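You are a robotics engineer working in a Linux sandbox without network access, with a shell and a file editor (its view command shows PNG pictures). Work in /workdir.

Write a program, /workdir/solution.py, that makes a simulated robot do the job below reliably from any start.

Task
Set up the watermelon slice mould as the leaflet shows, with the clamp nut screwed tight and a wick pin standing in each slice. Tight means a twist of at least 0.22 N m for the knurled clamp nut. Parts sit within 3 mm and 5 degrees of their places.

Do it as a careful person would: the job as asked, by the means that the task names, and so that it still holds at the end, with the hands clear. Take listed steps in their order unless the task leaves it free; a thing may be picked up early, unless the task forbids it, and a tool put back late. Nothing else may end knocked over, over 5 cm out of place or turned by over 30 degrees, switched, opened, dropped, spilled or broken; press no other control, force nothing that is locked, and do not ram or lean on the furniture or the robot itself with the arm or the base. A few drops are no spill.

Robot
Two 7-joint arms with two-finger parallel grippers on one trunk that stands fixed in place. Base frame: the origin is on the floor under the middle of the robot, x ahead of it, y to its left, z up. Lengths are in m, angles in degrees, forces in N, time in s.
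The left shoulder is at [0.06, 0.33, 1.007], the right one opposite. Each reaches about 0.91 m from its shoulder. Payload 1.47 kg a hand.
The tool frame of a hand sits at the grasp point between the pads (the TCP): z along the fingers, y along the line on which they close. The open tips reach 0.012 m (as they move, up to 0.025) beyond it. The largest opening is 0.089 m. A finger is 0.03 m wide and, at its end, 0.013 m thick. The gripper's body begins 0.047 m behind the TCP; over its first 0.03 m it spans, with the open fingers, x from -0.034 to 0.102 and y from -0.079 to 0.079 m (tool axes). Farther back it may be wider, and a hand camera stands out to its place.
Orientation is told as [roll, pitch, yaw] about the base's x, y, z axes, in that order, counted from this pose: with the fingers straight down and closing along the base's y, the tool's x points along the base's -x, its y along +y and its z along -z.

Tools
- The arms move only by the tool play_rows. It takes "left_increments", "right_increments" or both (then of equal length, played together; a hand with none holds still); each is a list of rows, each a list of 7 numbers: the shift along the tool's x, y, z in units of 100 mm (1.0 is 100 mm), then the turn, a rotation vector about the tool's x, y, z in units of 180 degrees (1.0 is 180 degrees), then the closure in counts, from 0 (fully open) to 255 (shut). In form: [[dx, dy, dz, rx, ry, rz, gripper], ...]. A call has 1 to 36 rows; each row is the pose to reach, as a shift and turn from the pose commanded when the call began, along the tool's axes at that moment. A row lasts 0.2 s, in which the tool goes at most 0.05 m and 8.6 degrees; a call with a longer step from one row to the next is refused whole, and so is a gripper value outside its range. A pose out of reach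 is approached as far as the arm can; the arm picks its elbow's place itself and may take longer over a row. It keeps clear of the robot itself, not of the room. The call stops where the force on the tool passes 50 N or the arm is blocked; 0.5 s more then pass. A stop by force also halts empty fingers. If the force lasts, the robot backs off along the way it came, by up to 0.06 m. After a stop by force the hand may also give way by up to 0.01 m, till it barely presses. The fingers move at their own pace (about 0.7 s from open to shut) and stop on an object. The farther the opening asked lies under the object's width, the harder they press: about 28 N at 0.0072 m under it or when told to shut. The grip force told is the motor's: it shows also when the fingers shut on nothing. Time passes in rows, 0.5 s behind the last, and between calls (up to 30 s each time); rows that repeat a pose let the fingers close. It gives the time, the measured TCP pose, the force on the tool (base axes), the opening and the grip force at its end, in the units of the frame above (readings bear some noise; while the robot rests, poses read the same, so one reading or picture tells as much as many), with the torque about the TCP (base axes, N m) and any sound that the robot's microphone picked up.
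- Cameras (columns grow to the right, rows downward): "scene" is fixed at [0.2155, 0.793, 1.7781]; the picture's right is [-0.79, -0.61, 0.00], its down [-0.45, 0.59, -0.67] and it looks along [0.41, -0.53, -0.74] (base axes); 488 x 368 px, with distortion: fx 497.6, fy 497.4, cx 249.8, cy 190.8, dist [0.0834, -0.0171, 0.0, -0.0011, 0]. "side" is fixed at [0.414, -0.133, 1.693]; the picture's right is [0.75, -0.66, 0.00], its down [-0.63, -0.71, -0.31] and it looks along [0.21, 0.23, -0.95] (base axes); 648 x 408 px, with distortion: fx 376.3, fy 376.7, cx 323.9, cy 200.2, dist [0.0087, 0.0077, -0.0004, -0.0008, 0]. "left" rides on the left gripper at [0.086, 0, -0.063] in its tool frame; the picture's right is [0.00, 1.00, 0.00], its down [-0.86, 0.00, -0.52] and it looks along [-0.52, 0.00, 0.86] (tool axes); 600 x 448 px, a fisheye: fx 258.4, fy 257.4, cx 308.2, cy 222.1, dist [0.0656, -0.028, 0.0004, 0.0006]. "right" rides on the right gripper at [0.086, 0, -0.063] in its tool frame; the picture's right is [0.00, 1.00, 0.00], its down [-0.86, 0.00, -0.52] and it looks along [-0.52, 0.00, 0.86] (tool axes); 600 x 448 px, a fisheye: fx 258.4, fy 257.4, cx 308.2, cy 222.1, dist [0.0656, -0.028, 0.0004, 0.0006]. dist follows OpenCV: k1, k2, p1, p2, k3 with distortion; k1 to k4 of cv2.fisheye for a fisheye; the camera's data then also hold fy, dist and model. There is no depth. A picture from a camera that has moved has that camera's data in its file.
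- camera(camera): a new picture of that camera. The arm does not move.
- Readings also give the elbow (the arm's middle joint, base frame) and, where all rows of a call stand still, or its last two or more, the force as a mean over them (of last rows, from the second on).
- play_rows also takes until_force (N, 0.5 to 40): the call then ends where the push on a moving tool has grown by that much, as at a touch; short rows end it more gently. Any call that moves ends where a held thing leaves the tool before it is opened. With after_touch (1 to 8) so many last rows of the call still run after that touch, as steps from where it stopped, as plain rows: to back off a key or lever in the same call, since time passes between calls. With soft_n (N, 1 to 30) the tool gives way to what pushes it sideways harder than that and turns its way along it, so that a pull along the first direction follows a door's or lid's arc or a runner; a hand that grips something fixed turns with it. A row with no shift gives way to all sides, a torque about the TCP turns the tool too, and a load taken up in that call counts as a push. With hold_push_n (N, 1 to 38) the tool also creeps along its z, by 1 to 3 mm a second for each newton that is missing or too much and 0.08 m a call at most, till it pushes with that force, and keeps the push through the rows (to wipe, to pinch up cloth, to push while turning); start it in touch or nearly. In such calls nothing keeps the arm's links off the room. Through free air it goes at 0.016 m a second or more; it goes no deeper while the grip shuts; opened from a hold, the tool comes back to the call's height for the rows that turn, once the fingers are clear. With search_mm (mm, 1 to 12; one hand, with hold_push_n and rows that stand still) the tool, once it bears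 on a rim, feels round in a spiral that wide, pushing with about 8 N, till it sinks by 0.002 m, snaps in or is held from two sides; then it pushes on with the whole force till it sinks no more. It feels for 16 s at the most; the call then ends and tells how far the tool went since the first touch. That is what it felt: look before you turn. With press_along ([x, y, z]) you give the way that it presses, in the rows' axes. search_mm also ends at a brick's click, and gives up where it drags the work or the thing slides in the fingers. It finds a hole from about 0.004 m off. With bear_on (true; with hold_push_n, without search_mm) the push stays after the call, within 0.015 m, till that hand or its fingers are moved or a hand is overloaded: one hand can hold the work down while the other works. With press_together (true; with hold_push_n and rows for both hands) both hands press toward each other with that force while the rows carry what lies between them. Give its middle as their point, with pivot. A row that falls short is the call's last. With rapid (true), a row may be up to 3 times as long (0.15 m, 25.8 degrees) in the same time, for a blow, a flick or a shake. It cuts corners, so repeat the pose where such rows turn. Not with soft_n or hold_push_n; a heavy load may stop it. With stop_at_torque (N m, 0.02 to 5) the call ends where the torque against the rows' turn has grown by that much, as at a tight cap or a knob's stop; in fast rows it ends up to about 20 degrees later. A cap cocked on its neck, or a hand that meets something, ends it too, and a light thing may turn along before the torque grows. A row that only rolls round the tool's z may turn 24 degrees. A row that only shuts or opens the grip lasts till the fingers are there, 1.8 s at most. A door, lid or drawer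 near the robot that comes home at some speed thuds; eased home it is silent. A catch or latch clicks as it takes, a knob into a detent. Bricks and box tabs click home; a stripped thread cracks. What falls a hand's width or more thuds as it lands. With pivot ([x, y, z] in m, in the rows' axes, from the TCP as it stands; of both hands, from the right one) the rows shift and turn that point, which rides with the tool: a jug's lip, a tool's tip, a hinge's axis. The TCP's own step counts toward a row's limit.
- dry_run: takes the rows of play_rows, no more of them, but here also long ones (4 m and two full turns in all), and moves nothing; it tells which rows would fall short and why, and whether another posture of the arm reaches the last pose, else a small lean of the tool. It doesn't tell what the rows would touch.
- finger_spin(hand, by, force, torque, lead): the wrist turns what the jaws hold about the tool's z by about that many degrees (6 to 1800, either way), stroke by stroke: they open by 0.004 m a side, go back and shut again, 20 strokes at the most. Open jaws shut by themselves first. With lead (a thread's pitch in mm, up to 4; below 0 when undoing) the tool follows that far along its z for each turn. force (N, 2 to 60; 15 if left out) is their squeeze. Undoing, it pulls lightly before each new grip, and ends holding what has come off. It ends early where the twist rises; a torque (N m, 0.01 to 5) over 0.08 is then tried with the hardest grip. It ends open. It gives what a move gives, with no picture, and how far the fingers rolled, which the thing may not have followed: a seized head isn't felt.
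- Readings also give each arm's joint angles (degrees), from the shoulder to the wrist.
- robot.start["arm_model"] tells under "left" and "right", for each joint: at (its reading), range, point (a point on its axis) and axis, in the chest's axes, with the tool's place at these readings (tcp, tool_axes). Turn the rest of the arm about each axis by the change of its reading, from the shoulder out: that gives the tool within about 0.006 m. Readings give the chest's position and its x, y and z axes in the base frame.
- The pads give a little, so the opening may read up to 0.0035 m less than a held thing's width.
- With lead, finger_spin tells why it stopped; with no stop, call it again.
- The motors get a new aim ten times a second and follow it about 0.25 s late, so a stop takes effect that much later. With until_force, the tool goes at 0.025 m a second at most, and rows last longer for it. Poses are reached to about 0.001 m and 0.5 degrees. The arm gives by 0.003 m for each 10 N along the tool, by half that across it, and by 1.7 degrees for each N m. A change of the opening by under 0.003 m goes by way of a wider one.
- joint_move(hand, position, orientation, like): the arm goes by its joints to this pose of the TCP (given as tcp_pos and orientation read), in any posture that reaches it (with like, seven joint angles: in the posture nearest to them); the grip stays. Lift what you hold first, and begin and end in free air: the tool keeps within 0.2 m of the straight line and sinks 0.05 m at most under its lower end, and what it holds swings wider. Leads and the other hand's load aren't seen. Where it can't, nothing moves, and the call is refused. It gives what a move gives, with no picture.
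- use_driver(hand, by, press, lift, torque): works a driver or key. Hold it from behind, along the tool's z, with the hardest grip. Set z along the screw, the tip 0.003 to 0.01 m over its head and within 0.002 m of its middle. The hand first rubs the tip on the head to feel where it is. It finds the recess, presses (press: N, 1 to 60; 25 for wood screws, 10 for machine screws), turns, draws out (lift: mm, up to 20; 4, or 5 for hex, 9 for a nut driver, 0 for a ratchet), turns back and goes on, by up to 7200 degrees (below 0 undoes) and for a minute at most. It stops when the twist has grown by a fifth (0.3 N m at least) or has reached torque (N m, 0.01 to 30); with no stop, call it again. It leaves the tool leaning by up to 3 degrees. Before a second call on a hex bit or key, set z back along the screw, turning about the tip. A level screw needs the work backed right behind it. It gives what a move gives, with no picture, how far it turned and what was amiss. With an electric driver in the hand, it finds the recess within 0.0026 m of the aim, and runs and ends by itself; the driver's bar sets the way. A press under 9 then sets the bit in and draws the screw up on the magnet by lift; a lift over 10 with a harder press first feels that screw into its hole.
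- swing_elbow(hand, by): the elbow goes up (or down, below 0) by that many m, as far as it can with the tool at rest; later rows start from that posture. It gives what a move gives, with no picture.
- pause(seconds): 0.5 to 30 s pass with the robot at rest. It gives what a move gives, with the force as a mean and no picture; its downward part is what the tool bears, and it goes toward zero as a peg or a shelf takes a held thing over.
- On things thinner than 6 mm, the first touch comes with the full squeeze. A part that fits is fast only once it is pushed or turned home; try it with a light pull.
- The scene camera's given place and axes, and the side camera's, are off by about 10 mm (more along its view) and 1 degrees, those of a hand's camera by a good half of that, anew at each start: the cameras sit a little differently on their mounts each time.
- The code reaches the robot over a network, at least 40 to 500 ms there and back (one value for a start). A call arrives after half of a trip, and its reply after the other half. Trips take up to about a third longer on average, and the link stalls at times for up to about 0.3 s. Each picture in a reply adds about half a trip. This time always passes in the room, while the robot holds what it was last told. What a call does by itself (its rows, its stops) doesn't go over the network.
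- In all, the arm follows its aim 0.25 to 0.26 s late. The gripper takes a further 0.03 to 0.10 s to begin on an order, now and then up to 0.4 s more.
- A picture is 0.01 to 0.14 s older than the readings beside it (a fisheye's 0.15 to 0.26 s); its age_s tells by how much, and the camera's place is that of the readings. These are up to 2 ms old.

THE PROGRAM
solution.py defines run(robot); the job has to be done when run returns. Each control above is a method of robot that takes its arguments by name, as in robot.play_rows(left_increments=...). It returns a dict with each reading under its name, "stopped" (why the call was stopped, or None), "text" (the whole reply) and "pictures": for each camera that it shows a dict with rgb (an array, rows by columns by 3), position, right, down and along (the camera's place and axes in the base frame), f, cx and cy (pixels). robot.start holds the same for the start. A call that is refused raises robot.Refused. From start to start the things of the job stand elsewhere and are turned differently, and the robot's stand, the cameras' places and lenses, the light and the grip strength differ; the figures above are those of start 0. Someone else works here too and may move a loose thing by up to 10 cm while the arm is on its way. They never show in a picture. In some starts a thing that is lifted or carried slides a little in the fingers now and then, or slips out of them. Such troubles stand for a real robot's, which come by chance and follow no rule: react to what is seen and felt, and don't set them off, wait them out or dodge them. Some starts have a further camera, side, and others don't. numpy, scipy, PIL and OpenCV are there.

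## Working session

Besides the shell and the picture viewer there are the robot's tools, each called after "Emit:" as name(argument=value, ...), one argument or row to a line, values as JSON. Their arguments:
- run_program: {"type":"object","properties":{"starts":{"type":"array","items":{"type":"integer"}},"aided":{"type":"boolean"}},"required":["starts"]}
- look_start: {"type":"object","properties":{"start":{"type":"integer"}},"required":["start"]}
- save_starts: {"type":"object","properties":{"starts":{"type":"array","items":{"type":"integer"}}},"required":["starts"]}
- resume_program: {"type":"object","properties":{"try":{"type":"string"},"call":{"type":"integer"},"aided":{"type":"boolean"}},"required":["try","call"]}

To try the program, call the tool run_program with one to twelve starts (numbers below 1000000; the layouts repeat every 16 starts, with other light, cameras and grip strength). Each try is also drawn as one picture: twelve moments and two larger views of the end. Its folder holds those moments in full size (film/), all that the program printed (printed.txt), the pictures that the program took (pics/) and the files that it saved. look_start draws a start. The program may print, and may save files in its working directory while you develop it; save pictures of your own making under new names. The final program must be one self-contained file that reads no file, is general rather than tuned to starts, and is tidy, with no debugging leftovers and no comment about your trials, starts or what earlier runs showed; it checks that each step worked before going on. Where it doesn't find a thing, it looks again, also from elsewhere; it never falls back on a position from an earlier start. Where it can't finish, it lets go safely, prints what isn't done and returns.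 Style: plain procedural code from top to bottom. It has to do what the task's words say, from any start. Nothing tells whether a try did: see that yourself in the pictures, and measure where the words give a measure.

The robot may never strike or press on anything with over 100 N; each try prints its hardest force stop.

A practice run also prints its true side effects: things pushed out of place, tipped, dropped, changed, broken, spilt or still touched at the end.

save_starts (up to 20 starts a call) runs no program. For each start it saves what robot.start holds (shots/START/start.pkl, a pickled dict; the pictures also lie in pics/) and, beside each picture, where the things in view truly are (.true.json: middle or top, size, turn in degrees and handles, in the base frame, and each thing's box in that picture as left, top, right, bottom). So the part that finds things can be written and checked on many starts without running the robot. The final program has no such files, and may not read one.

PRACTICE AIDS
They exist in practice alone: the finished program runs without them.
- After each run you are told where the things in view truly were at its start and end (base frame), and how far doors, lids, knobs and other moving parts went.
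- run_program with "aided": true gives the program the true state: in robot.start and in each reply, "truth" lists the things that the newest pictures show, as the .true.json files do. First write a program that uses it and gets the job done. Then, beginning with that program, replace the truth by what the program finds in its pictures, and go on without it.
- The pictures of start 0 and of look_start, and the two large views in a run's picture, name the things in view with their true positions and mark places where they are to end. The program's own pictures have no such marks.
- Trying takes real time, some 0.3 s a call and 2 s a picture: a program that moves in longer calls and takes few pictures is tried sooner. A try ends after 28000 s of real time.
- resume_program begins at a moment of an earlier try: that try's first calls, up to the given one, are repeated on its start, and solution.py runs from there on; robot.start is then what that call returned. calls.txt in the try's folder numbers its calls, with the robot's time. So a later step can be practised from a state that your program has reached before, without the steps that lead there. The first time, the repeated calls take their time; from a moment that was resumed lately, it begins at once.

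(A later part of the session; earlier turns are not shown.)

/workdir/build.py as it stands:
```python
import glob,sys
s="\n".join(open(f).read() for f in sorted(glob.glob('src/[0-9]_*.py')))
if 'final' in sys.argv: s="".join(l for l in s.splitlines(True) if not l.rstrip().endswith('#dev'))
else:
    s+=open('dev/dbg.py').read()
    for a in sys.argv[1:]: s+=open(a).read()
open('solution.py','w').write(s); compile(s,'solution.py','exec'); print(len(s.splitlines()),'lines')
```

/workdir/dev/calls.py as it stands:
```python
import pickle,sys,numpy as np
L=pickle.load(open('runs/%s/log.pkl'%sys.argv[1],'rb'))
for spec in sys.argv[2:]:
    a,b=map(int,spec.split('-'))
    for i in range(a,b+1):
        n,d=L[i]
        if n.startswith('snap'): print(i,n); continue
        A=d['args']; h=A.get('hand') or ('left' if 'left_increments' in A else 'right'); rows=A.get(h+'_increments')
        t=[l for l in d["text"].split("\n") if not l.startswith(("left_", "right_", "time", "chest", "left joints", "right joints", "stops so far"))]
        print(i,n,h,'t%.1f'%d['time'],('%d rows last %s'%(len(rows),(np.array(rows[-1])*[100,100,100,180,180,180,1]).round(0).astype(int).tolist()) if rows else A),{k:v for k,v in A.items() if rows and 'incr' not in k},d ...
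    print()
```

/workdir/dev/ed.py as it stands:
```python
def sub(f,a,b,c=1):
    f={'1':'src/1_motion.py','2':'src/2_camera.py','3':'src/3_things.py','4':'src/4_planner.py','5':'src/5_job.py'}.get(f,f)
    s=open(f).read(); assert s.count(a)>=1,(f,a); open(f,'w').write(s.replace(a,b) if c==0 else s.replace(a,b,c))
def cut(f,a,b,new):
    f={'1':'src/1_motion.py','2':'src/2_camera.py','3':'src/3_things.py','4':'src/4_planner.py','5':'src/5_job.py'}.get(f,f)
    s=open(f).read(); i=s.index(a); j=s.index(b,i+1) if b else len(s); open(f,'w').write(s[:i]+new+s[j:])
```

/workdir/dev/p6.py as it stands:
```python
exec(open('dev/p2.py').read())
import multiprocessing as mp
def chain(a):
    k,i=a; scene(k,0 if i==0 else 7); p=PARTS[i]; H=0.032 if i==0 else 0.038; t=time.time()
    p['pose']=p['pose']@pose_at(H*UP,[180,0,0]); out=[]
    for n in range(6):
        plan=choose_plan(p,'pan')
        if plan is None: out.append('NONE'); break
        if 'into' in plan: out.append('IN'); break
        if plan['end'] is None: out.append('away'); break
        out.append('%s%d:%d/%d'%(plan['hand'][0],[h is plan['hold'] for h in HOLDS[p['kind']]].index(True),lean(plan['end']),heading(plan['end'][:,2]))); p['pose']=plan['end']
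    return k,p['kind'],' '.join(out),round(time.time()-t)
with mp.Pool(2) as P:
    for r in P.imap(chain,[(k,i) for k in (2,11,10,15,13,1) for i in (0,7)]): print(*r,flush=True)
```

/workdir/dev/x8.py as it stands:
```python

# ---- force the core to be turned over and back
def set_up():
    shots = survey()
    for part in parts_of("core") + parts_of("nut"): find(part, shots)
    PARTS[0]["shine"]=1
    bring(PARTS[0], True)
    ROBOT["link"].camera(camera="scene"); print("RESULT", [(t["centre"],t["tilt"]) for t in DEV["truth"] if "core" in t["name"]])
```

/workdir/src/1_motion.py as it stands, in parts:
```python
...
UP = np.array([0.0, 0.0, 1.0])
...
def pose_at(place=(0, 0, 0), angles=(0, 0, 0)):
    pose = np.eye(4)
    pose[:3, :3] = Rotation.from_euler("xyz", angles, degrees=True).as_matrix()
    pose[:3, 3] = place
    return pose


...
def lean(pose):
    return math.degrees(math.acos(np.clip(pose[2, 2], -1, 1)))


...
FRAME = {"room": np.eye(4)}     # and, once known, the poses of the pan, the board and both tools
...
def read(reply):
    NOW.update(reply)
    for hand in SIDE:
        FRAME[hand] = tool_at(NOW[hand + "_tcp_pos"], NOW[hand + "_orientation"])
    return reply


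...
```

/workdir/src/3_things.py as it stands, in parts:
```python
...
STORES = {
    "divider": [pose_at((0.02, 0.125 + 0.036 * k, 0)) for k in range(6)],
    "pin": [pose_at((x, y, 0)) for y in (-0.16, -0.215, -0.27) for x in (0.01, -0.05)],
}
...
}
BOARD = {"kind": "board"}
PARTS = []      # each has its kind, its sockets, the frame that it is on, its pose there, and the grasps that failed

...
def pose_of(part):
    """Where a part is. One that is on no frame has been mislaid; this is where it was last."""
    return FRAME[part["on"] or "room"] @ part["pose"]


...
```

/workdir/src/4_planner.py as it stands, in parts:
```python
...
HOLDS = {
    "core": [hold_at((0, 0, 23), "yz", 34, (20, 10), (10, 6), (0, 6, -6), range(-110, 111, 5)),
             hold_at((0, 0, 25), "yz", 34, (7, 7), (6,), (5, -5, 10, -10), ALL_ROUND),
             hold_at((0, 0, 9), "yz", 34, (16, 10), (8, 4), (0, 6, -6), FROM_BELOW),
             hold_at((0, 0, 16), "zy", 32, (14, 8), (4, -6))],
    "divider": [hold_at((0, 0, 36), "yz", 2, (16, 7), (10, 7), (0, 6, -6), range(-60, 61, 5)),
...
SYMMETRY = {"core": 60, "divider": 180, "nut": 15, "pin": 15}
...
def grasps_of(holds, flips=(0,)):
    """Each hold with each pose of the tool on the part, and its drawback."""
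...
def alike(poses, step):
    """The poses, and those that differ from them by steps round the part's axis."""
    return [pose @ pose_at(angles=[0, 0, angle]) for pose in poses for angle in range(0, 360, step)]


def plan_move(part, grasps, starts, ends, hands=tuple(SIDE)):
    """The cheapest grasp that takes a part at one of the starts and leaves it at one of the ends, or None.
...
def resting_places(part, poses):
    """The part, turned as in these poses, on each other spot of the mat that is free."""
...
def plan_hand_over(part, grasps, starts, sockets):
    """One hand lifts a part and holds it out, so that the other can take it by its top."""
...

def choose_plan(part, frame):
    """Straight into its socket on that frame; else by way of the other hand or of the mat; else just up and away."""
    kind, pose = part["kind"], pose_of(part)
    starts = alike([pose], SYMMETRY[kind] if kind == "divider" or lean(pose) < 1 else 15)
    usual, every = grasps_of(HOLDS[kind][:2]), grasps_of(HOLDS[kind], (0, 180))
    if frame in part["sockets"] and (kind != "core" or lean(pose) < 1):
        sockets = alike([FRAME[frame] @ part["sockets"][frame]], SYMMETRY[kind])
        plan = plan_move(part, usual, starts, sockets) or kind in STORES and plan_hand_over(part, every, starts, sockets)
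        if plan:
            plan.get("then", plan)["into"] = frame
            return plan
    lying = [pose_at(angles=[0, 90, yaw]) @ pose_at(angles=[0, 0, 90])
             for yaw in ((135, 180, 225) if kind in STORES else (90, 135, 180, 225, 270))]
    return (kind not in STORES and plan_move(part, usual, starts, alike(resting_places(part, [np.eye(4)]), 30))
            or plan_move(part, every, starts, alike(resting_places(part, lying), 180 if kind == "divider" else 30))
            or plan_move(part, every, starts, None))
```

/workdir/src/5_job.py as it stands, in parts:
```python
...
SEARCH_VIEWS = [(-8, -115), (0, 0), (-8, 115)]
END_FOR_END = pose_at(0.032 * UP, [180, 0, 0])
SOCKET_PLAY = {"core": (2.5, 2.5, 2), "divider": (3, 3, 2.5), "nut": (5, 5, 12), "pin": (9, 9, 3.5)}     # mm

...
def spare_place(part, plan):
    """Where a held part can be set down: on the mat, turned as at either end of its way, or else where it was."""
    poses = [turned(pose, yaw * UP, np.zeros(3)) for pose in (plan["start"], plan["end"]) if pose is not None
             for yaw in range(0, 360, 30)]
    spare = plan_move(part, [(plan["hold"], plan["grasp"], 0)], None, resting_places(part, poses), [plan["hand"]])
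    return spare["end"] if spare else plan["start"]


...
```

```bash
cd /workdir; cat > /tmp/e5.py <<'EOF'
exec(open('dev/ed.py').read())
cut('4','def choose_plan(',None,'''def plan_by_mat(part, usual, every, starts):
    """Set a core or nut on its foot. Else lay the part down, best where it can then be stood up. Else just lift it."""
    kind = part["kind"]
    headings = (135, 180, 225) if kind in STORES else (90, 135, 180, 225, 270)
    lying = resting_places(part, [pose_at(angles=[0, 90, yaw]) @ pose_at(angles=[0, 0, 90]) for yaw in headings])
    lying = alike(lying, 180 if kind == "divider" else 30)
    plan = None
    if kind not in STORES:
        standing = alike(resting_places(part, [np.eye(4)]), 30)
        plan = plan_move(part, usual, starts, standing)
        if plan is None and (second := plan_move(part, usual, lying, standing)):
            plan = plan_move(part, every, starts, alike([second["start"]], 30))
    return plan or plan_move(part, every, starts, lying) or plan_move(part, every, starts, None)


def choose_plan(part, frame):
    """Straight into its socket on that frame; else by way of the other hand, or of the mat."""
    kind, poses = part["kind"], [pose_of(part)]
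    upright = lean(poses[0]) < 1
    if kind == "core" and lean(poses[0]) > 20 and "shine" not in part:
        poses.append(poses[0] @ END_FOR_END)    # its ends have not been told apart yet
    starts = alike(poses, SYMMETRY[kind] if kind == "divider" or upright else 15)
    usual, every = grasps_of(HOLDS[kind][:2]), grasps_of(HOLDS[kind], (0, 180))
    if frame in part["sockets"] and (kind != "core" or upright):
        sockets = alike([FRAME[frame] @ part["sockets"][frame]], SYMMETRY[kind])
        plan = plan_move(part, usual, starts, sockets) or kind in STORES and plan_hand_over(part, every, starts, sockets)
        if plan:
            plan.get("then", plan)["into"] = frame
            return plan
    return plan_by_mat(part, usual, every, starts)
''')
sub('5','''END_FOR_END = pose_at(0.032 * UP, [180, 0, 0])
''','')
sub('3','''BOARD = {"kind": "board"}
''','''END_FOR_END = pose_at(0.032 * UP, [180, 0, 0])      # turns the core over in its place
BOARD = {"kind": "board"}
''')
sub('dev/p6.py',"out=[]\n","out=[]; p['shine']=1\n")
sub('dev/p6.py',"if plan['end'] is None: out.append('away'); break","if plan['end'] is None: plan['end']=spare_place(p,plan); out.append('away')")
sub('dev/p6.py',"for k in (2,11,10,15,13,1) for i in (0,7)","for k in range(16) for i in (0,)")
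EOF
python3 /tmp/e5.py; OMP_NUM_THREADS=1 timeout 570 python3 dev/p6.py
```

```text
0 core l2:89/-90 l1:89/135 l1:0/0 IN 59
1 core l2:89/-90 l3:89/180 r1:0/0 IN 67
2 core l2:89/-90 r1:89/-135 l1:0/0 IN 59
3 core l2:89/-90 r1:89/-90 r1:0/0 IN 67
4 core away l2:180/-73 r2:89/89 r3:89/180 r1:0/0 IN 111
5 core l2:89/-90 l3:89/180 r1:0/0 IN 57
6 core away l2:180/-73 away l2:180/-43 r2:89/89 r3:89/180 r1:0/0 IN 139
7 core r2:89/89 r3:89/180 r1:0/0 IN 71
8 core away l2:180/-73 l2:89/-90 l1:89/135 l1:0/0 IN 109
9 core l2:89/-90 l1:89/135 l1:0/0 IN 73
10 core l2:89/-90 r1:89/-135 l1:0/0 IN 54
11 core l2:89/-90 l1:89/135 l1:0/0 IN 37
12 core r2:89/89 r3:89/180 r1:0/0 IN 57
13 core r2:89/89 l1:89/180 r1:0/0 IN 59
```

```bash
cd /workdir; python3 build.py dev/x8.py
```

```text
1805 lines
```

Emit:
run_program(
  starts=[658,667,661],
  aided=true,
)

```text
start 658: the program ran to its end; ended at 819 s after 274 calls; force stops 0; side effects: none; picture: runs/035_start658/film.png
truly, at the start (base frame, m): grooved mould core middle [0.673, 0.364, 0.747], turned 0.0 degrees; mould divider middle [0.705, 0.285, 0.763], turned 0.0 degrees; mould divider middle [0.705, 0.249, 0.763], turned 0.0 degrees; mould divider middle [0.705, 0.213, 0.763], turned 0.0 degrees; mould divider middle [0.705, 0.177, 0.763], turned 0.0 degrees; mould divider middle [0.705, 0.141, 0.763], turned 0.0 degrees; mould divider middle [0.705, 0.105, 0.763], turned 0.0 degrees; wick pin middle [0.634, -0.181, 0.769], turned 0.0 degrees; wick pin middle [0.636, -0.236, 0.769], turned 0.0 degrees; wick pin middle [0.635, -0.289, 0.769], turned 0.0 degrees; wick pin middle [0.695, -0.179, 0.769], turned 0.0 degrees; wick pin middle [0.695, -0.234, 0.769], turned 0.0 degrees; wick pin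 middle [0.694, -0.29, 0.769], turned 0.0 degrees; knurled clamp nut middle [0.853, 0.194, 0.758], turned 31.0 degrees; slice mould pan middle [0.685, -0.02, 0.768], turned -90.0 degrees; mould board middle [0.735, -0.02, 0.743], turned -90.0 degrees
truly, at the end (base frame, m): grooved mould core middle [0.914, 0.109, 0.747], turned -170.0 degrees; mould divider middle [0.705, 0.285, 0.763], turned 0.0 degrees; mould divider middle [0.705, 0.249, 0.763], turned 0.0 degrees; mould divider middle [0.705, 0.213, 0.763], turned 0.0 degrees; mould divider middle [0.705, 0.177, 0.763], turned 0.0 degrees; mould divider middle [0.705, 0.141, 0.763], turned 0.0 degrees; mould divider middle [0.705, 0.105, 0.763], turned 0.0 degrees; wick pin middle [0.634, -0.181, 0.769], turned 0.0 degrees; wick pin middle [0.636, -0.236, 0.769], turned 0.0 degrees; wick pin middle [0.635, -0.289, 0.769], turned 0.0 degrees; wick pin middle [0.695, -0.179, 0.769], turned 0.0 degrees; wick pin middle [0.695, -0.234, 0.769], turned 0.0 degrees; wick pin middle [0.694, -0.29, 0.769], turned 0.0 degrees; knurled clamp nut middle [0.853, 0.194, 0.758], turned 31.0 degrees

start 667: the program ran to its end; ended at 695 s after 266 calls; force stops 0; side effects: none; picture: runs/035_start667/film.png
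truly, at the start (base frame, m): grooved mould core middle [0.677, 0.305, 0.755], turned -18.0 degrees; mould divider middle [0.755, 0.385, 0.763], turned 0.0 degrees; mould divider middle [0.755, 0.349, 0.763], turned 0.0 degrees; mould divider middle [0.755, 0.313, 0.763], turned 0.0 degrees; mould divider middle [0.755, 0.277, 0.763], turned 0.0 degrees; mould divider middle [0.755, 0.241, 0.763], turned 0.0 degrees; mould divider middle [0.755, 0.205, 0.763], turned 0.0 degrees; wick pin middle [0.684, -0.081, 0.769], turned 0.0 degrees; wick pin middle [0.686, -0.136, 0.769], turned 0.0 degrees; wick pin middle [0.685, -0.189, 0.769], turned 0.0 degrees; wick pin middle [0.745, -0.079, 0.769], turned 0.0 degrees; wick pin middle [0.745, -0.134, 0.769], turned 0.0 degrees; wick pin middle [0.744, -0.19, 0.769], turned 0.0 degrees; knurled clamp nut middle [0.859, 0.178, 0.758], turned 153.0 degrees
truly, at the end (base frame, m): grooved mould core middle [0.735, 0.08, 0.77], turned 30.0 degrees; mould divider middle [0.755, 0.385, 0.763], turned 0.0 degrees; mould divider middle [0.755, 0.349, 0.763], turned 0.0 degrees; mould divider middle [0.755, 0.313, 0.763], turned 0.0 degrees; mould divider middle [0.755, 0.277, 0.763], turned 0.0 degrees; mould divider middle [0.755, 0.241, 0.763], turned 0.0 degrees; mould divider middle [0.755, 0.205, 0.763], turned 0.0 degrees; wick pin middle [0.684, -0.081, 0.769], turned 0.0 degrees; wick pin middle [0.686, -0.136, 0.769], turned 0.0 degrees; wick pin middle [0.685, -0.189, 0.769], turned 0.0 degrees; wick pin middle [0.745, -0.079, 0.769], turned 0.0 degrees; wick pin middle [0.745, -0.134, 0.769], turned 0.0 degrees; wick pin middle [0.744, -0.19, 0.769], turned 0.0 degrees; knurled clamp nut middle [0.859, 0.178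, 0.758], turned 153.0 degrees

start 661: the program ran to its end; ended at 647 s after 238 calls; force stops 0; side effects: none; picture: runs/035_start661/film.png
truly, at the start (base frame, m): grooved mould core middle [0.798, 0.27, 0.755], turned 30.0 degrees; mould divider middle [0.655, 0.335, 0.763], turned 0.0 degrees; mould divider middle [0.655, 0.299, 0.763], turned 0.0 degrees; mould divider middle [0.655, 0.263, 0.763], turned 0.0 degrees; mould divider middle [0.655, 0.227, 0.763], turned 0.0 degrees; mould divider middle [0.655, 0.191, 0.763], turned 0.0 degrees; mould divider middle [0.655, 0.155, 0.763], turned 0.0 degrees; wick pin middle [0.584, -0.131, 0.769], turned 0.0 degrees; wick pin middle [0.586, -0.186, 0.769], turned 0.0 degrees; wick pin middle [0.585, -0.239, 0.769], turned 0.0 degrees; wick pin middle [0.645, -0.129, 0.769], turned 0.0 degrees; wick pin middle [0.645, -0.184, 0.769], turned 0.0 degrees; wick pin middle [0.644, -0.24, 0.769], turned 0.0 degrees; knurled clamp nut middle [0.561, 0.151, 0.758], turned 170.0 degrees
truly, at the end (base frame, m): grooved mould core middle [0.635, 0.03, 0.77], turned 150.0 degrees; mould divider middle [0.655, 0.335, 0.763], turned 0.0 degrees; mould divider middle [0.655, 0.299, 0.763], turned 0.0 degrees; mould divider middle [0.655, 0.263, 0.763], turned 0.0 degrees; mould divider middle [0.655, 0.227, 0.763], turned 0.0 degrees; mould divider middle [0.655, 0.191, 0.763], turned 0.0 degrees; mould divider middle [0.655, 0.155, 0.763], turned 0.0 degrees; wick pin middle [0.584, -0.131, 0.769], turned 0.0 degrees; wick pin middle [0.586, -0.186, 0.769], turned 0.0 degrees; wick pin middle [0.585, -0.239, 0.769], turned 0.0 degrees; wick pin middle [0.645, -0.129, 0.769], turned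 0.0 degrees; wick pin middle [0.645, -0.184, 0.769], turned 0.0 degrees; wick pin middle [0.644, -0.24, 0.769], turned 0.0 degrees; knurled clamp nut middle [0.561, 0.151, 0.758], turned 170.0 degrees
```

```bash
cd /workdir; for r in runs/035_*; do echo "== $r"; grep -E "^(PLAN|RESULT|Trying|  shine|   found core|SHOVE|Stop)" $r/dbg.txt | grep -v "seat hold" | sed -E 's/  +/ /g; s/\[ /[/g; s/\(array\(//' | cut -c1-150; done
```

```text
== runs/035_start658
 found core true-est [0. -0.6 1.5] dyaw 19.6 tilt 90 est 87.6
PLAN core 0 c29 t64 left mat hold [0. 0. 25.] [13. 57. 101.] [0. -30. 60.] [-10. 19.] [0.673 0.349 0.745] lean 88 [0.62 , 0.2 , 0.739]), 0)
 found core true-est [-0.3 -0.6 0.5] dyaw 28.8 tilt 0 est 0.0
 shine 0.08800142
PLAN core 0 c64 t172 left mat hold [0. 0. 9.] [0. 60. -115.] [-0. -30. -90.] [0. 21.] [0.62 0.198 0.771] lean 180 [0.62 , 0.116, 0.755]), 90)
 found core true-est [0. -0.1 0.6] dyaw -20.7 tilt 90 est 92.5
PLAN core 0 c93 t262 left mat hold [0. 0. 25.] [-3. 3. -90.] [-0. 0. -135.] [-5. 19.] [0.618 0.116 0.756] lean 93 [0.631, 0.211, 0.755]), 90)
 found core true-est [0.1 0.7 1.1] dyaw -15.7 tilt 90 est 89.0
PLAN core 0 c120 t338 left mat hold [0. 0. 25.] [-7. 59. -141.] [0. -30. -60.] [-10. 19.] [0.632 0.211 0.755] lean 89 [0.62 , 0.1 , 0.739]), 0)
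 found core true-est [0.2 0.2 0.5] dyaw -18.8 tilt 180 est 0.0
 shine 0.038786735
PLAN core 0 c157 t426 left mat hold [0. 0. 9.] [-0. 60. 104.] [-0. -30. -90.] [-6. 21.] [0.621 0.1 0.771] lean 180 [0.62 , 0.216, 0.755]), 90)
 found core true-est [-0.2 0. -0.3] dyaw -13.8 tilt 90 est 90.9
PLAN core 0 c188 t525 right mat hold [0. 0. 23.] [1. -26. 90.] [0. 65. 150.] [0. 15.] [0.621 0.216 0.757] lean 91 [0.62 , 0.1 , 0.739]), 0)
Trying again: the right hand fell short
 found core true-est [-0.7 0.8 0.2] dyaw 14.0 tilt 90 est 88.5
PLAN core 0 c229 t621 NONE [[-0.015, 0.942, 0.335, 0.911], [-0.033, 0.335, -0.942, 0.12], [-0.999, -0.025, 0.026, 0.746]]
SHOVE left [-24. 57. 137.] [-0.0247 0.0247 0. ]
 found core true-est [0.4 -0.1 0.5] dyaw 4.2 tilt 90 est 89.7
PLAN core 0 c249 t706 NONE [[0.076, 0.981, 0.177, 0.911], [0.008, 0.177, -0.984, 0.126], [-0.997, 0.076, 0.006, 0.746]]
SHOVE left [-35. 44. 121.] [-0.0247 -0.0247 0. ]
 found core true-est [-0.4 0.4 0.1] dyaw 9.7 tilt 90 est 89.3
PLAN core 0 c269 t791 NONE [[0.072, 0.981, 0.178, 0.912], [0.0, 0.178, -0.984, 0.124], [-0.997, 0.07, 0.012, 0.747]]
SHOVE right [0. 60. -153.] [-0.0247 0.0247 0. ]
Stopped, since play_rows was refused: row 19 steps farther than a row can; nothing moved. Not done: seating the core, slotting the dividers, tightenin
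== runs/035_start661
 found core true-est [-0.6 -0.5 -0.2] dyaw -21.3 tilt 0 est 0.0
 shine 0.23784481
PLAN core 0 c37 t106 left mat hold [0. 0. 9.] [-0. 60. 105.] [-0. -30. -90.] [-0. 21.] [0.799 0.269 0.771] lean 180 [0.755, 0.246, 0.756]), 90)
 found core true-est [0.5 -0.3 0.4] dyaw 6.9 tilt 90 est 91.4
PLAN core 0 c67 t198 left mat hold [0. 0. 25.] [4. 1. -90.] [-0. 0. 180.] [-5. 19.] [0.75 0.245 0.756] lean 91 [0.586, 0.25 , 0.756]), 90)
 found core true-est [-0.2 -0.2 0.5] dyaw 5.0 tilt 90 est 90.8
PLAN core 0 c94 t276 right mat hold [0. 0. 25.] [11. 60. -171.] [0. -30. 60.] [-10. 19.] [0.586 0.245 0.756] lean 91 [0.765, -0.05 , 0.739]), 0)
 found core true-est [-0.1 0.4 -0.2] dyaw 15.0 tilt 180 est 0.0
 shine 0.04664357
PLAN core 0 c129 t364 right mat hold [0. 0. 9.] [0. 60. -107.] [-0. -30. 90.] [-0. 17.] [0.765 -0.05 0.771] lean 180 [0.735, -0.186, 0.756]), 90)
 found core true-est [-0.6 0.6 0. ] dyaw 1.8 tilt 90 est 90.4
PLAN core 0 c158 t448 right mat hold [0. 0. 16.] [0. 6. -180.] [-0. 25. -90.] [0. 21.] [0.736 -0.187 0.756] lean 90 [0.586, 0.25 , 0.756]), 90)
 found core true-est [-0.3 -0.1 0.9] dyaw -23.7 tilt 90 est 91.2
PLAN core 0 c186 t532 right mat hold [0. 0. 25.] [-3. 61. 177.] [0. -30. 60.] [-10. 19.] [0.587 0.247 0.755] lean 91 [0.765, -0.05 , 0.739]), 0)
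 found core true-est [-0.1 0.2 -0.2] dyaw 28.0 tilt 0 est 0.0
 shine 0.2300481
RESULT [([0.635, 0.03, 0.77], 0)]
== runs/035_start667
 found core true-est [-0.2 -0.6 0.2] dyaw -21.3 tilt 0 est 0.0
 shine 0.14669138
PLAN core 0 c37 t110 left mat hold [0. 0. 9.] [-0. 60. -123.] [-0. -30. -90.] [-0. 21.] [0.678 0.305 0.771] lean 180 [0.67 , 0.216, 0.755]), 90)
 found core true-est [0.4 0.3 0.6] dyaw 2.8 tilt 90 est 89.5
PLAN core 0 c67 t197 left mat hold [0. 0. 16.] [0. 4. -180.] [0. 10. 45.] [0. 21.] [0.676 0.216 0.755] lean 90 [0.682, 0.289, 0.755]), 90)
Trying again: stopped in row 2 (left hand): the held thing left the tool; the commanded pose is now the measured one
 found core true-est [0.1 -0.2 0.8] dyaw 0.8 tilt 90 est 89.6
PLAN core 0 c94 t264 left mat hold [0. 0. 16.] [0. 3. -180.] [0. 10. 45.] [0. 21.] [0.68 0.214 0.755] lean 90 [0.682, 0.289, 0.755]), 90)
 found core true-est [-0. 0.3 0.2] dyaw -13.4 tilt 90 est 88.7
PLAN core 0 c121 t336 left mat hold [0. 0. 25.] [7. -38. -49.] [0. 50. 120.] [5. 19.] [0.67 0.277 0.755] lean 89 [0.67 , 0.2 , 0.739]), 0)
 found core true-est [-0. -0.1 0.2] dyaw 0.7 tilt 180 est 0.0
 shine 0.07028654
PLAN core 0 c155 t415 left mat hold [0. 0. 9.] [0. -40. -46.] [0. 50. -90.] [-6. 17.] [0.673 0.201 0.771] lean 180 [0.67 , 0.284, 0.755]), 90)
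 found core true-est [-0.5 0.4 -0. ] dyaw -4.2 tilt 90 est 90.8
PLAN core 0 c184 t502 left mat hold [0. 0. 25.] [-3. 11. 90.] [-0. 10. 180.] [-5. 19.] [0.67 0.285 0.756] lean 91 [0.686, 0.2 , 0.755]), 90)
 found core true-est [0.1 -0.5 0.5] dyaw -3.0 tilt 90 est 90.3
PLAN core 0 c212 t576 right mat hold [0. 0. 25.] [12. 60. -170.] [0. -30. -30.] [-10. 19.] [0.689 0.202 0.756] lean 90 [0.675, -0.03 , 0.739]), 0)
 found core true-est [-0.3 0.1 0.2] dyaw 26.2 tilt 0 est 0.0
 shine 0.17470632
RESULT [([0.735, 0.08, 0.77], 0)]
```

```bash
cd /workdir; awk '/PLAN core 0 c188/{f=1} f{print} /PLAN core 0 c229/{if(f)exit}' runs/035_start658/dbg.txt | grep -v "^  \[pic" | cut -c1-190; python3 dev/calls.py 035_start658 196-208 | cut -c1-330; tail -8 runs/035_start658/dbg.txt | cut -c1-200; python3 dev/calls.py 035_start658 268-274 | cut -c1-250
```

```text
PLAN core 0 c188 t525 right mat hold [ 0.  0. 23.] [  1. -26.  90.] [  0.  65. 150.] [ 0. 15.] [0.621 0.216 0.757] lean 91 (array([0.62 , 0.1  , 0.739]), 0)
   off aim c190 t539 err [0.1 1.5 4.4] F [-0.7, -0.6, 0.0] Mz -0.02 w 0.0541
  match [156.] [0.8397]
   update core true-est [-0.3 -0.2 -0.3] dyaw -26.6 tilt 90 est 90.9
  match [171.] [0.7427]
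   update core true-est [ 0.  -0.2 -0.3] dyaw -26.4 tilt 90 est 90.9
   at c196 t546 err [-0.9 -0.1 -1.1] F [-0.3, -0.5, 0.5] Mz -0.03 w 0.0541
   shut c197 t548 err [-0.9 -0.3 -1. ] F [-0.3, 0.0, -0.8] Mz -0.02 w 0.0339
   lifted core true-est [ 0.  -1.4  0.4] dyaw 21.1 tilt 92 est 90.8
  ## call 199 right hand out of reach, approached as far as the arm can: row 18 (row 18: the arm would meet the other arm; short by 0.007 m and 7.0 degrees)
Trying again: the right hand fell short
!! TROUBLE c200 t554 [([-77, 139, 118], 129.0, 26)]
  ## call 203 stopped (right hand): the held thing left the tool; the commanded pose is now the measured one
Not set down: stopped (right hand): the held thing left the tool; the commanded pose is now the measured one
  ## call 213 right hand out of reach, approached as far as the arm can: row 1
  elbow [-11.5, 10.6, 26.0, 111.1, -14.4, 57.7, -100.0] [-0.1  0.   0.6]
search core [0.9021 0.0996 0.7574] 0.9039735099337748
   found core true-est [-0.7  0.8  0.2] dyaw 14.0 tilt 90 est 88.5
PLAN core 0 c229 t621 NONE [[-0.015, 0.942, 0.335, 0.911], [-0.033, 0.335, -0.942, 0.12], [-0.999, -0.025, 0.026, 0.746]]
196 play_rows right t546.1 4 rows last [3, 0, 7, 0, 0, 0, 100] {'until_force': 6} [0.6202, 0.1866, 0.7685] [1.0, -25.9, 89.4] [30.9, 66.0, 13.8, 55.0, 12.4, 45.7, 117.8] F [-0.3, -0.5, 0.5] w 0.0541 
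197 play_rows right t547.9 1 rows last [0, 0, 0, 0, 0, 0, 255] {} [0.6202, 0.1864, 0.7686] [1.0, -25.9, 89.0] [31.0, 65.8, 13.7, 55.4, 12.5, 45.3, 118.1] F [-0.3, 0.0, -0.8] w 0.0339 
198 play_rows right t549.3 3 rows last [-9, 0, -19, 0, 0, 0, 255] {} [0.62, 0.1866, 0.7899] [1.0, -25.8, 89.0] [31.0, 63.6, 13.5, 55.8, 12.5, 47.0, 118.8] F [0.3, 0.0, -0.2] w 0.0335 
199 play_rows right t553.6 27 rows last [71, 11, -37, 23, 82, -62, 255] {} [0.6044, 0.1239, 0.8734] [-0.2, 39.9, 133.0] [55.9, 67.3, -11.5, 35.8, -29.1, 84.1, 102.6] F [0.0, 0.6, -0.1] w 0.0335 right hand out of reach, approached as far as the arm can: row 18 (row 18: the arm would meet the other arm; short by 0.007 m and 7.0 de
200 snap camera
201 play_rows right t554.8 1 rows last [0, 0, 0, 0, 0, 0, 255] {} [0.6048, 0.1234, 0.8731] [-0.2, 39.8, 133.0] [55.8, 67.3, -11.4, 35.8, -29.1, 84.1, 102.6] F [-0.8, -0.4, -0.8] w 0.0335 
202 play_rows right t555.8 1 rows last [0, 0, 0, 0, 0, 0, 255] {} [0.6038, 0.1229, 0.8741] [-0.2, 39.9, 133.0] [55.9, 66.6, -11.4, 36.9, -29.2, 83.8, 102.8] F [-0.5, 1.5, 0.4] w 0.0335 
203 joint_move right t558.8 {'hand': 'right', 'position': [0.47, -0.37997660433882274, 0.9785059687619847], 'orientation': [0.0, 0.0, 180.0], 'like': [-6.949735911596324, 35, 0, 85, 0.0, 64.18888509890908, -6.949735911596318]} {} [0.5954, -0.2712, 0.9788] [0.2, 13.5, 162.9] [13.7, 4.5, -5.4, 113.5, -7.3, 50.2, 29.5] F [-0.9, -3.
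204 play_rows right t559.7 1 rows last [0, 0, 0, 0, 0, 0, 255] {} [0.5976, -0.266, 0.9774] [0.1, 13.3, 163.2] [13.8, 4.8, -5.2, 113.2, -6.9, 50.2, 29.4] F [-0.2, 0.0, -0.2] w 0.0 
205 play_rows right t560.5 1 rows last [0, 0, 0, 0, 0, 0, 255] {} [0.5975, -0.2661, 0.9774] [0.1, 13.3, 163.2] [13.8, 4.8, -5.2, 113.2, -6.9, 50.2, 29.4] F [-0.4, -0.2, 0.0] w 0.0 
206 joint_move right t562.1 {'hand': 'right', 'position': [0.5954, -0.2712, 0.9788], 'orientation': [0.20000000000000012, 13.500000000000002, 162.9], 'like': [6.2673591626393215, 35, 0, 85, -7.729769381360962, 50.16667151680655, 29.760992145416274]} {} [0.5951, -0.2714, 0.9789] [0.1, 13.4, 163.2] [-20.1, 4.7, 29.1, 113.7, -10.5,
207 play_rows right t566.2 17 rows last [-14, 37, 41, -4, -17, 92, 255] {} [0.5805, -0.3062, 0.9357] [-0.1, -8.1, 71.5] [-18.1, 10.0, 18.8, 111.6, 5.4, 56.3, 106.0] F [0.5, 0.4, 0.8] w 0.0 
208 snap camera

  [pic 80 left]
  [pic 81 left]
search core [0.907  0.1096 0.7546] 0.9037267080745341
   found core true-est [-0.4  0.4  0.1] dyaw 9.7 tilt 90 est 89.3
PLAN core 0 c269 t791 NONE [[0.072, 0.981, 0.178, 0.912], [0.0, 0.178, -0.984, 0.124], [-0.997, 0.07, 0.012, 0.747]]
SHOVE right [   0.   60. -153.] [-0.0247  0.0247  0.    ]
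Stopped, since play_rows was refused: row 19 steps farther than a row can; nothing moved. Not done: seating the core, slotting the dividers, tightening the nut, standing the wick pins.
END t819
268 play_rows left t791.2 27 rows last [21, 13, 7, -13, -2, -114, 255] {} [0.8568, 0.1095, 0.8424] [30.6, -19.9, -87.3] [13.8, 63.0, 1.4, 55.1, 14.0, 27.5, 101.9] F [0.1, -0.3, -0.5] w 0.0 
269 snap camera
270 play_rows left t817.0 20 rows last [189, -214, -375, 40, -10, 95, 255] {} [0.4695, 0.3413, 0.9792] [0.0, 0.1, 180.0] [-18.9, -12.4, 16.1, 127.5, 3.8, 64.3, -4.8] F [0.1, 0.0, 0.2] w 0.0 
271 play_rows left t818.1 1 rows last [0, 0, 0, 0, 0, 0, 255] {} [0.4699, 0.3411, 0.9792] [0.0, 0.1, 180.0] [-18.9, -12.3, 16.1, 127.4, 3.7, 64.4, -4.7] F [0.6, 0.5, -0.7] w 0.0 
272 play_rows right t818.9 1 rows last [0, 0, 0, 0, 0, 0, 255] {} [0.4706, -0.3802, 0.9772] [-0.2, 0.0, -179.8] [-7.6, -10.9, 0.5, 126.9, 0.3, 64.0, -7.5] F [0.3, 0.6, 0.2] w 0.0 Traceback (most recent call last):
  File "/workdir/dev/calls.py", line 6, in <module>
    n,d=L[i]
        ~^^^
IndexError: list index out of range
```

```bash
cd /workdir; wc -l src/*.py; cat src/1_motion.py
```

```text
  283 src/1_motion.py
  238 src/2_camera.py
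  344 src/3_things.py
  246 src/4_planner.py
  610 src/5_job.py
 1721 total
"""Set up the watermelon slice mould: core, six dividers, clamp nut, six wick pins.

The hand cameras are calibrated on the rim of the pan. Each part is found by fitting
its outline, taken with a grasp that keeps the hand clear of everything else, and
felt into its place. A part that is moved, slides or falls is found and taken again.

Lengths are in m, angles in degrees. A pose is a 4 x 4 matrix; that of a part has its
origin in the middle of the part's foot, with z pointing to its top.
"""
import functools
import itertools
import math

import cv2
import numpy as np
from scipy import ndimage
from scipy.optimize import least_squares, minimize
from scipy.spatial.transform import Rotation


class Setback(Exception):
    """A step has not worked."""


# ---------------------------------------------------------------- poses

UP = np.array([0.0, 0.0, 1.0])
FINGERS_DOWN = np.diag([-1.0, 1.0, -1.0, 1.0])
inverse = np.linalg.inv
length = np.linalg.norm


def pose_at(place=(0, 0, 0), angles=(0, 0, 0)):
    pose = np.eye(4)
    pose[:3, :3] = Rotation.from_euler("xyz", angles, degrees=True).as_matrix()
    pose[:3, 3] = place
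    return pose


def tool_at(place, angles):
    return pose_at(place, angles) @ FINGERS_DOWN


def level(angle):
    """The level unit vector with this heading."""
    return np.array([math.cos(math.radians(angle)), math.sin(math.radians(angle)), 0.0])


def heading(vector):
    return math.degrees(math.atan2(vector[1], vector[0]))


def lean(pose):
    return math.degrees(math.acos(np.clip(pose[2, 2], -1, 1)))


def apart(pose, other):
    """How far two poses differ, in place or else at 0.1 m from it."""
    return max(length((pose - other)[:3, 3]), 0.07 * length((pose - other)[:3, :3]))


def apply(pose, points):
    return np.asarray(points) @ pose[:3, :3].T + pose[:3, 3]


def shifted(pose, by):
    pose = pose.copy()
    pose[:3, 3] += by
    return pose


def turned(pose, vector, about):
    """The pose turned by a rotation vector (degrees) about a point."""
    turn = np.eye(4)
    turn[:3, :3] = Rotation.from_rotvec(np.radians(vector)).as_matrix()
    turn[:3, 3] = about - turn[:3, :3] @ about
    return turn @ pose


def grid(*axes):
    return np.stack(np.meshgrid(*axes, indexing="ij"), -1)


def box(x, y, z, step=1.0):
    """Points on the faces of a box; its corners alone if no step is given."""
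    points = grid(*[np.linspace(a, b, max(2, round((b - a) / step) + 1)) for a, b in (x, y, z)])
    on_face = np.ones(points.shape[:3], bool)
    on_face[1:-1, 1:-1, 1:-1] = False
    return points[on_face]


def cylinder(radius, low, high):
    return np.array([radius * level(a) + z * UP for z in (low, high) for a in range(0, 360, 15)])


# ---------------------------------------------------------------- the arms

SIDE = {"left": 1, "right": -1}
OTHER = {"left": "right", "right": "left"}
WIDEST = 0.0887
ROBOT = {}      # the link to the robot
NOW = {}        # the newest readings
FRAME = {"room": np.eye(4)}     # and, once known, the poses of the pan, the board and both tools
AIM = {}        # the commanded pose of each tool
OPENING = {}    # the commanded opening of each gripper
ADRIFT = set()  # hands whose commanded pose is known only roughly, after a stop


def read(reply):
    NOW.update(reply)
    for hand in SIDE:
        FRAME[hand] = tool_at(NOW[hand + "_tcp_pos"], NOW[hand + "_orientation"])
    return reply


def call(control, **arguments):
    robot = ROBOT["link"]
    try:
        return read(getattr(robot, control)(**arguments))
    except robot.Refused as refusal:
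        raise Setback(f"{control} was refused: {refusal}") from None


def shoulder(hand):
    return np.array([0.06, 0.33 * SIDE[hand], 1.007])


def bearing(hand, place):
    return heading(place - shoulder(hand))


def angles_of(pose):
    """Roll, pitch and yaw of a tool."""
    return np.array([heading([-pose[2, 2], pose[2, 1]]), heading([math.hypot(*pose[:2, 0]), pose[2, 0]]),
                     heading(-pose[:, 0])])


def arm_posture(hand, poses):
    """With the elbow up: the span from shoulder to wrist (straight at 0.649 m) and the three angles of the wrist."""
    def unit(vectors):
        return vectors / length(vectors, axis=-1, keepdims=True)

    def dot(a, b):
        return (a * b).sum(-1, keepdims=True)

    x, y, z, place = np.moveaxis(poses[..., :3, :], -1, 0)
    flange = place - 0.2468 * z - shoulder(hand)
    crank = -unit(flange * [1, 1, 0])
    for _ in range(3):
        wrist = flange + 0.076 * crank
        span, out = length(wrist, axis=-1, keepdims=True), unit(wrist * [1, 1, 0])
        slope = np.arcsin(wrist[..., 2:] / span) - np.arccos(np.minimum(1, (0.0347 + span ** 2) / (0.7024 * span)))
        forearm = np.cos(slope - 0.2225) * out + np.sin(slope - 0.2225) * UP
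        crank = unit(dot(forearm, z) * z - forearm)
    sideways = np.cross(UP, out)
    angles = (np.arctan2(dot(z, sideways), dot(z, np.cross(sideways, forearm))), np.arccos(dot(forearm, z)),
              np.arctan2(dot(crank, y), -dot(crank, x)))
    return span[..., 0], *(np.degrees(angle[..., 0]) for angle in angles)


def stretch(hand, pose):
    return arm_posture(hand, pose)[0]


def within_reach(hand, pose, about, limit):
    """The pose, leaning out about a point as far as the reach of the arm demands."""
    while stretch(hand, pose) > limit and pose[2, 2] < -0.5:
        pose = turned(pose, -0.5 * level(bearing(hand, about) + 90), about)
    return pose


def drawn_in(hand, pose):
    """The pose, shifted toward the shoulder as far as the reach of the arm demands."""
    return shifted(pose, -max(0, stretch(hand, pose) - 0.645) * level(bearing(hand, pose[:3, 3])))


def steps_between(hand, start, end, step):
    """Poses one row apart, turning the way round that keeps the wrist off its end stop."""
    first, way, options = angles_of(start), (end - start)[:3, 3], []
    for round_about in (-360, 0, 360):
        turn = angles_of(end) - first + [0, 0, round_about]
        count = max(1, math.ceil(max(length(way) / step, np.abs(turn).sum() / 8.4) - 1e-6))
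        options.append([tool_at(start[:3, 3] + k / count * way, first + k / count * turn) for k in range(1, count + 1)])
    poses = min(options, key=lambda poses: (np.abs(arm_posture(hand, np.array(poses))[3]).max() > 170, len(poses)))
    return [drawn_in(hand, pose) for pose in poses[:-1]] + [end]


def row_to(hand, pose):
    change = inverse(AIM[hand]) @ pose
    turn = Rotation.from_matrix(change[:3, :3]).as_rotvec() / math.pi
    return [float(v) for v in (*change[:3, 3] * 10, *turn, 255 * (1 - OPENING[hand] / WIDEST))]


def lose_aim():
    for hand in SIDE:
        AIM[hand] = FRAME[hand]
        ADRIFT.add(hand)


def move(hand, *way, opening=None, step=0.04, rest=0, **stops):
    """Go through these poses. Tells whether one of the stops asked for ended the move."""
    if opening is not None:
        OPENING[hand] = opening
    poses = [AIM[hand]]
    for pose in way:
        poses += steps_between(hand, poses[-1], pose, step)
    poses = poses[1 if way else 0:] + poses[-1:] * rest
    while poses:
        rows = [row_to(hand, pose) for pose in poses[:36]]
        rows = list(itertools.takewhile(lambda row: length(row[3:6]) < 0.94, rows))
        reply = call("play_rows", **{hand + "_increments": rows}, **stops)
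        end, poses = poses[len(rows) - 1], poses[len(rows):]
        if reply["stopped"] and "on the row" in reply["stopped"]:
            line = end[:3, 3] - AIM[hand][:3, 3]
            share = (FRAME[hand] - AIM[hand])[:3, 3] @ line / max(line @ line, 1e-12)
            AIM[hand] = shifted(AIM[hand], share * line)
            return True
        if reply["stopped"] or apart(FRAME[hand], end) > 0.02:
            lose_aim()
            if stops and "asked" in (reply["stopped"] or ""):
                return True
            raise Setback(reply["stopped"] or f"the {hand} hand fell short")
        AIM[hand] = end
    return False


def swing(hand, pose, like=None):
    """Go by the joints: into the posture with the elbow up, or one like these angles. This makes the aim exact."""
    _, twist, bend, spin = (float(value) for value in arm_posture(hand, pose))
    elbow_up = [-SIDE[hand] * bearing(hand, pose[:3, 3]), 35, 0, 85, -SIDE[hand] * twist, bend, -SIDE[hand] * spin]
    reply = call("joint_move", hand=hand, position=pose[:3, 3].tolist(), orientation=angles_of(pose).tolist(),
                 like=like or elbow_up)
    if reply["stopped"]:
        lose_aim()
        raise Setback(reply["stopped"])
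    AIM[hand] = pose
    ADRIFT.discard(hand)


def raised(pose, height):
    """The pose lifted, if need be, to this height over the board."""
    return shifted(pose, max(0, FRAME["pan"][2, 3] + height - pose[2, 3]) * UP)


def lift_elbow(hand):
    """Bring back an elbow that has drifted sideways, toward the wall or the other arm."""
    sideways = level(bearing(hand, apply(FRAME[hand], -0.2468 * UP)) + 90)
    if abs((NOW[hand + "_elbow"] - shoulder(hand)) @ sideways) > 0.05 or abs(NOW[hand + "_joint angles"][2]) > 35:
        call("swing_elbow", hand=hand, by=0.2)
        dbg("  elbow", NOW[hand + "_joint angles"], ((FRAME[hand] - AIM[hand])[:3, 3] * 1000).round(1))  #dev


def parking_pose(hand):
    return tool_at([0.47, FRAME["pan"][1, 3] + 0.36 * SIDE[hand], FRAME["pan"][2, 3] + 0.24], [0, 0, 180])


def go(hand, pose, opening=None, height=0.13, rest=2):
    """Up, across and down, clear of everything on the board."""
    way = [drawn_in(hand, raised(AIM[hand], height)), drawn_in(hand, raised(pose, height)), pose]
    if hand in ADRIFT or opening is not None and way[0][2, 3] > AIM[hand][2, 3]:
        move(hand, way.pop(0))
    lift_elbow(hand)
    if hand in ADRIFT:
        try:
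            swing(hand, AIM[hand])
        except Setback:
            swing(hand, parking_pose(hand))
    move(hand, *way, opening=opening, rest=rest)
    if rest and apart(FRAME[hand], pose) > 0.0035:
        dbghand("off aim", hand)  #dev
        swing(hand, pose, list(NOW[hand + "_joint angles"]))


def park(hand):
    if apart(AIM[hand], parking_pose(hand)) > 0.02:
        go(hand, parking_pose(hand), rest=0)


def travel(hand, pose, opening=None):
    park(OTHER[hand])
    go(hand, pose, opening)
```

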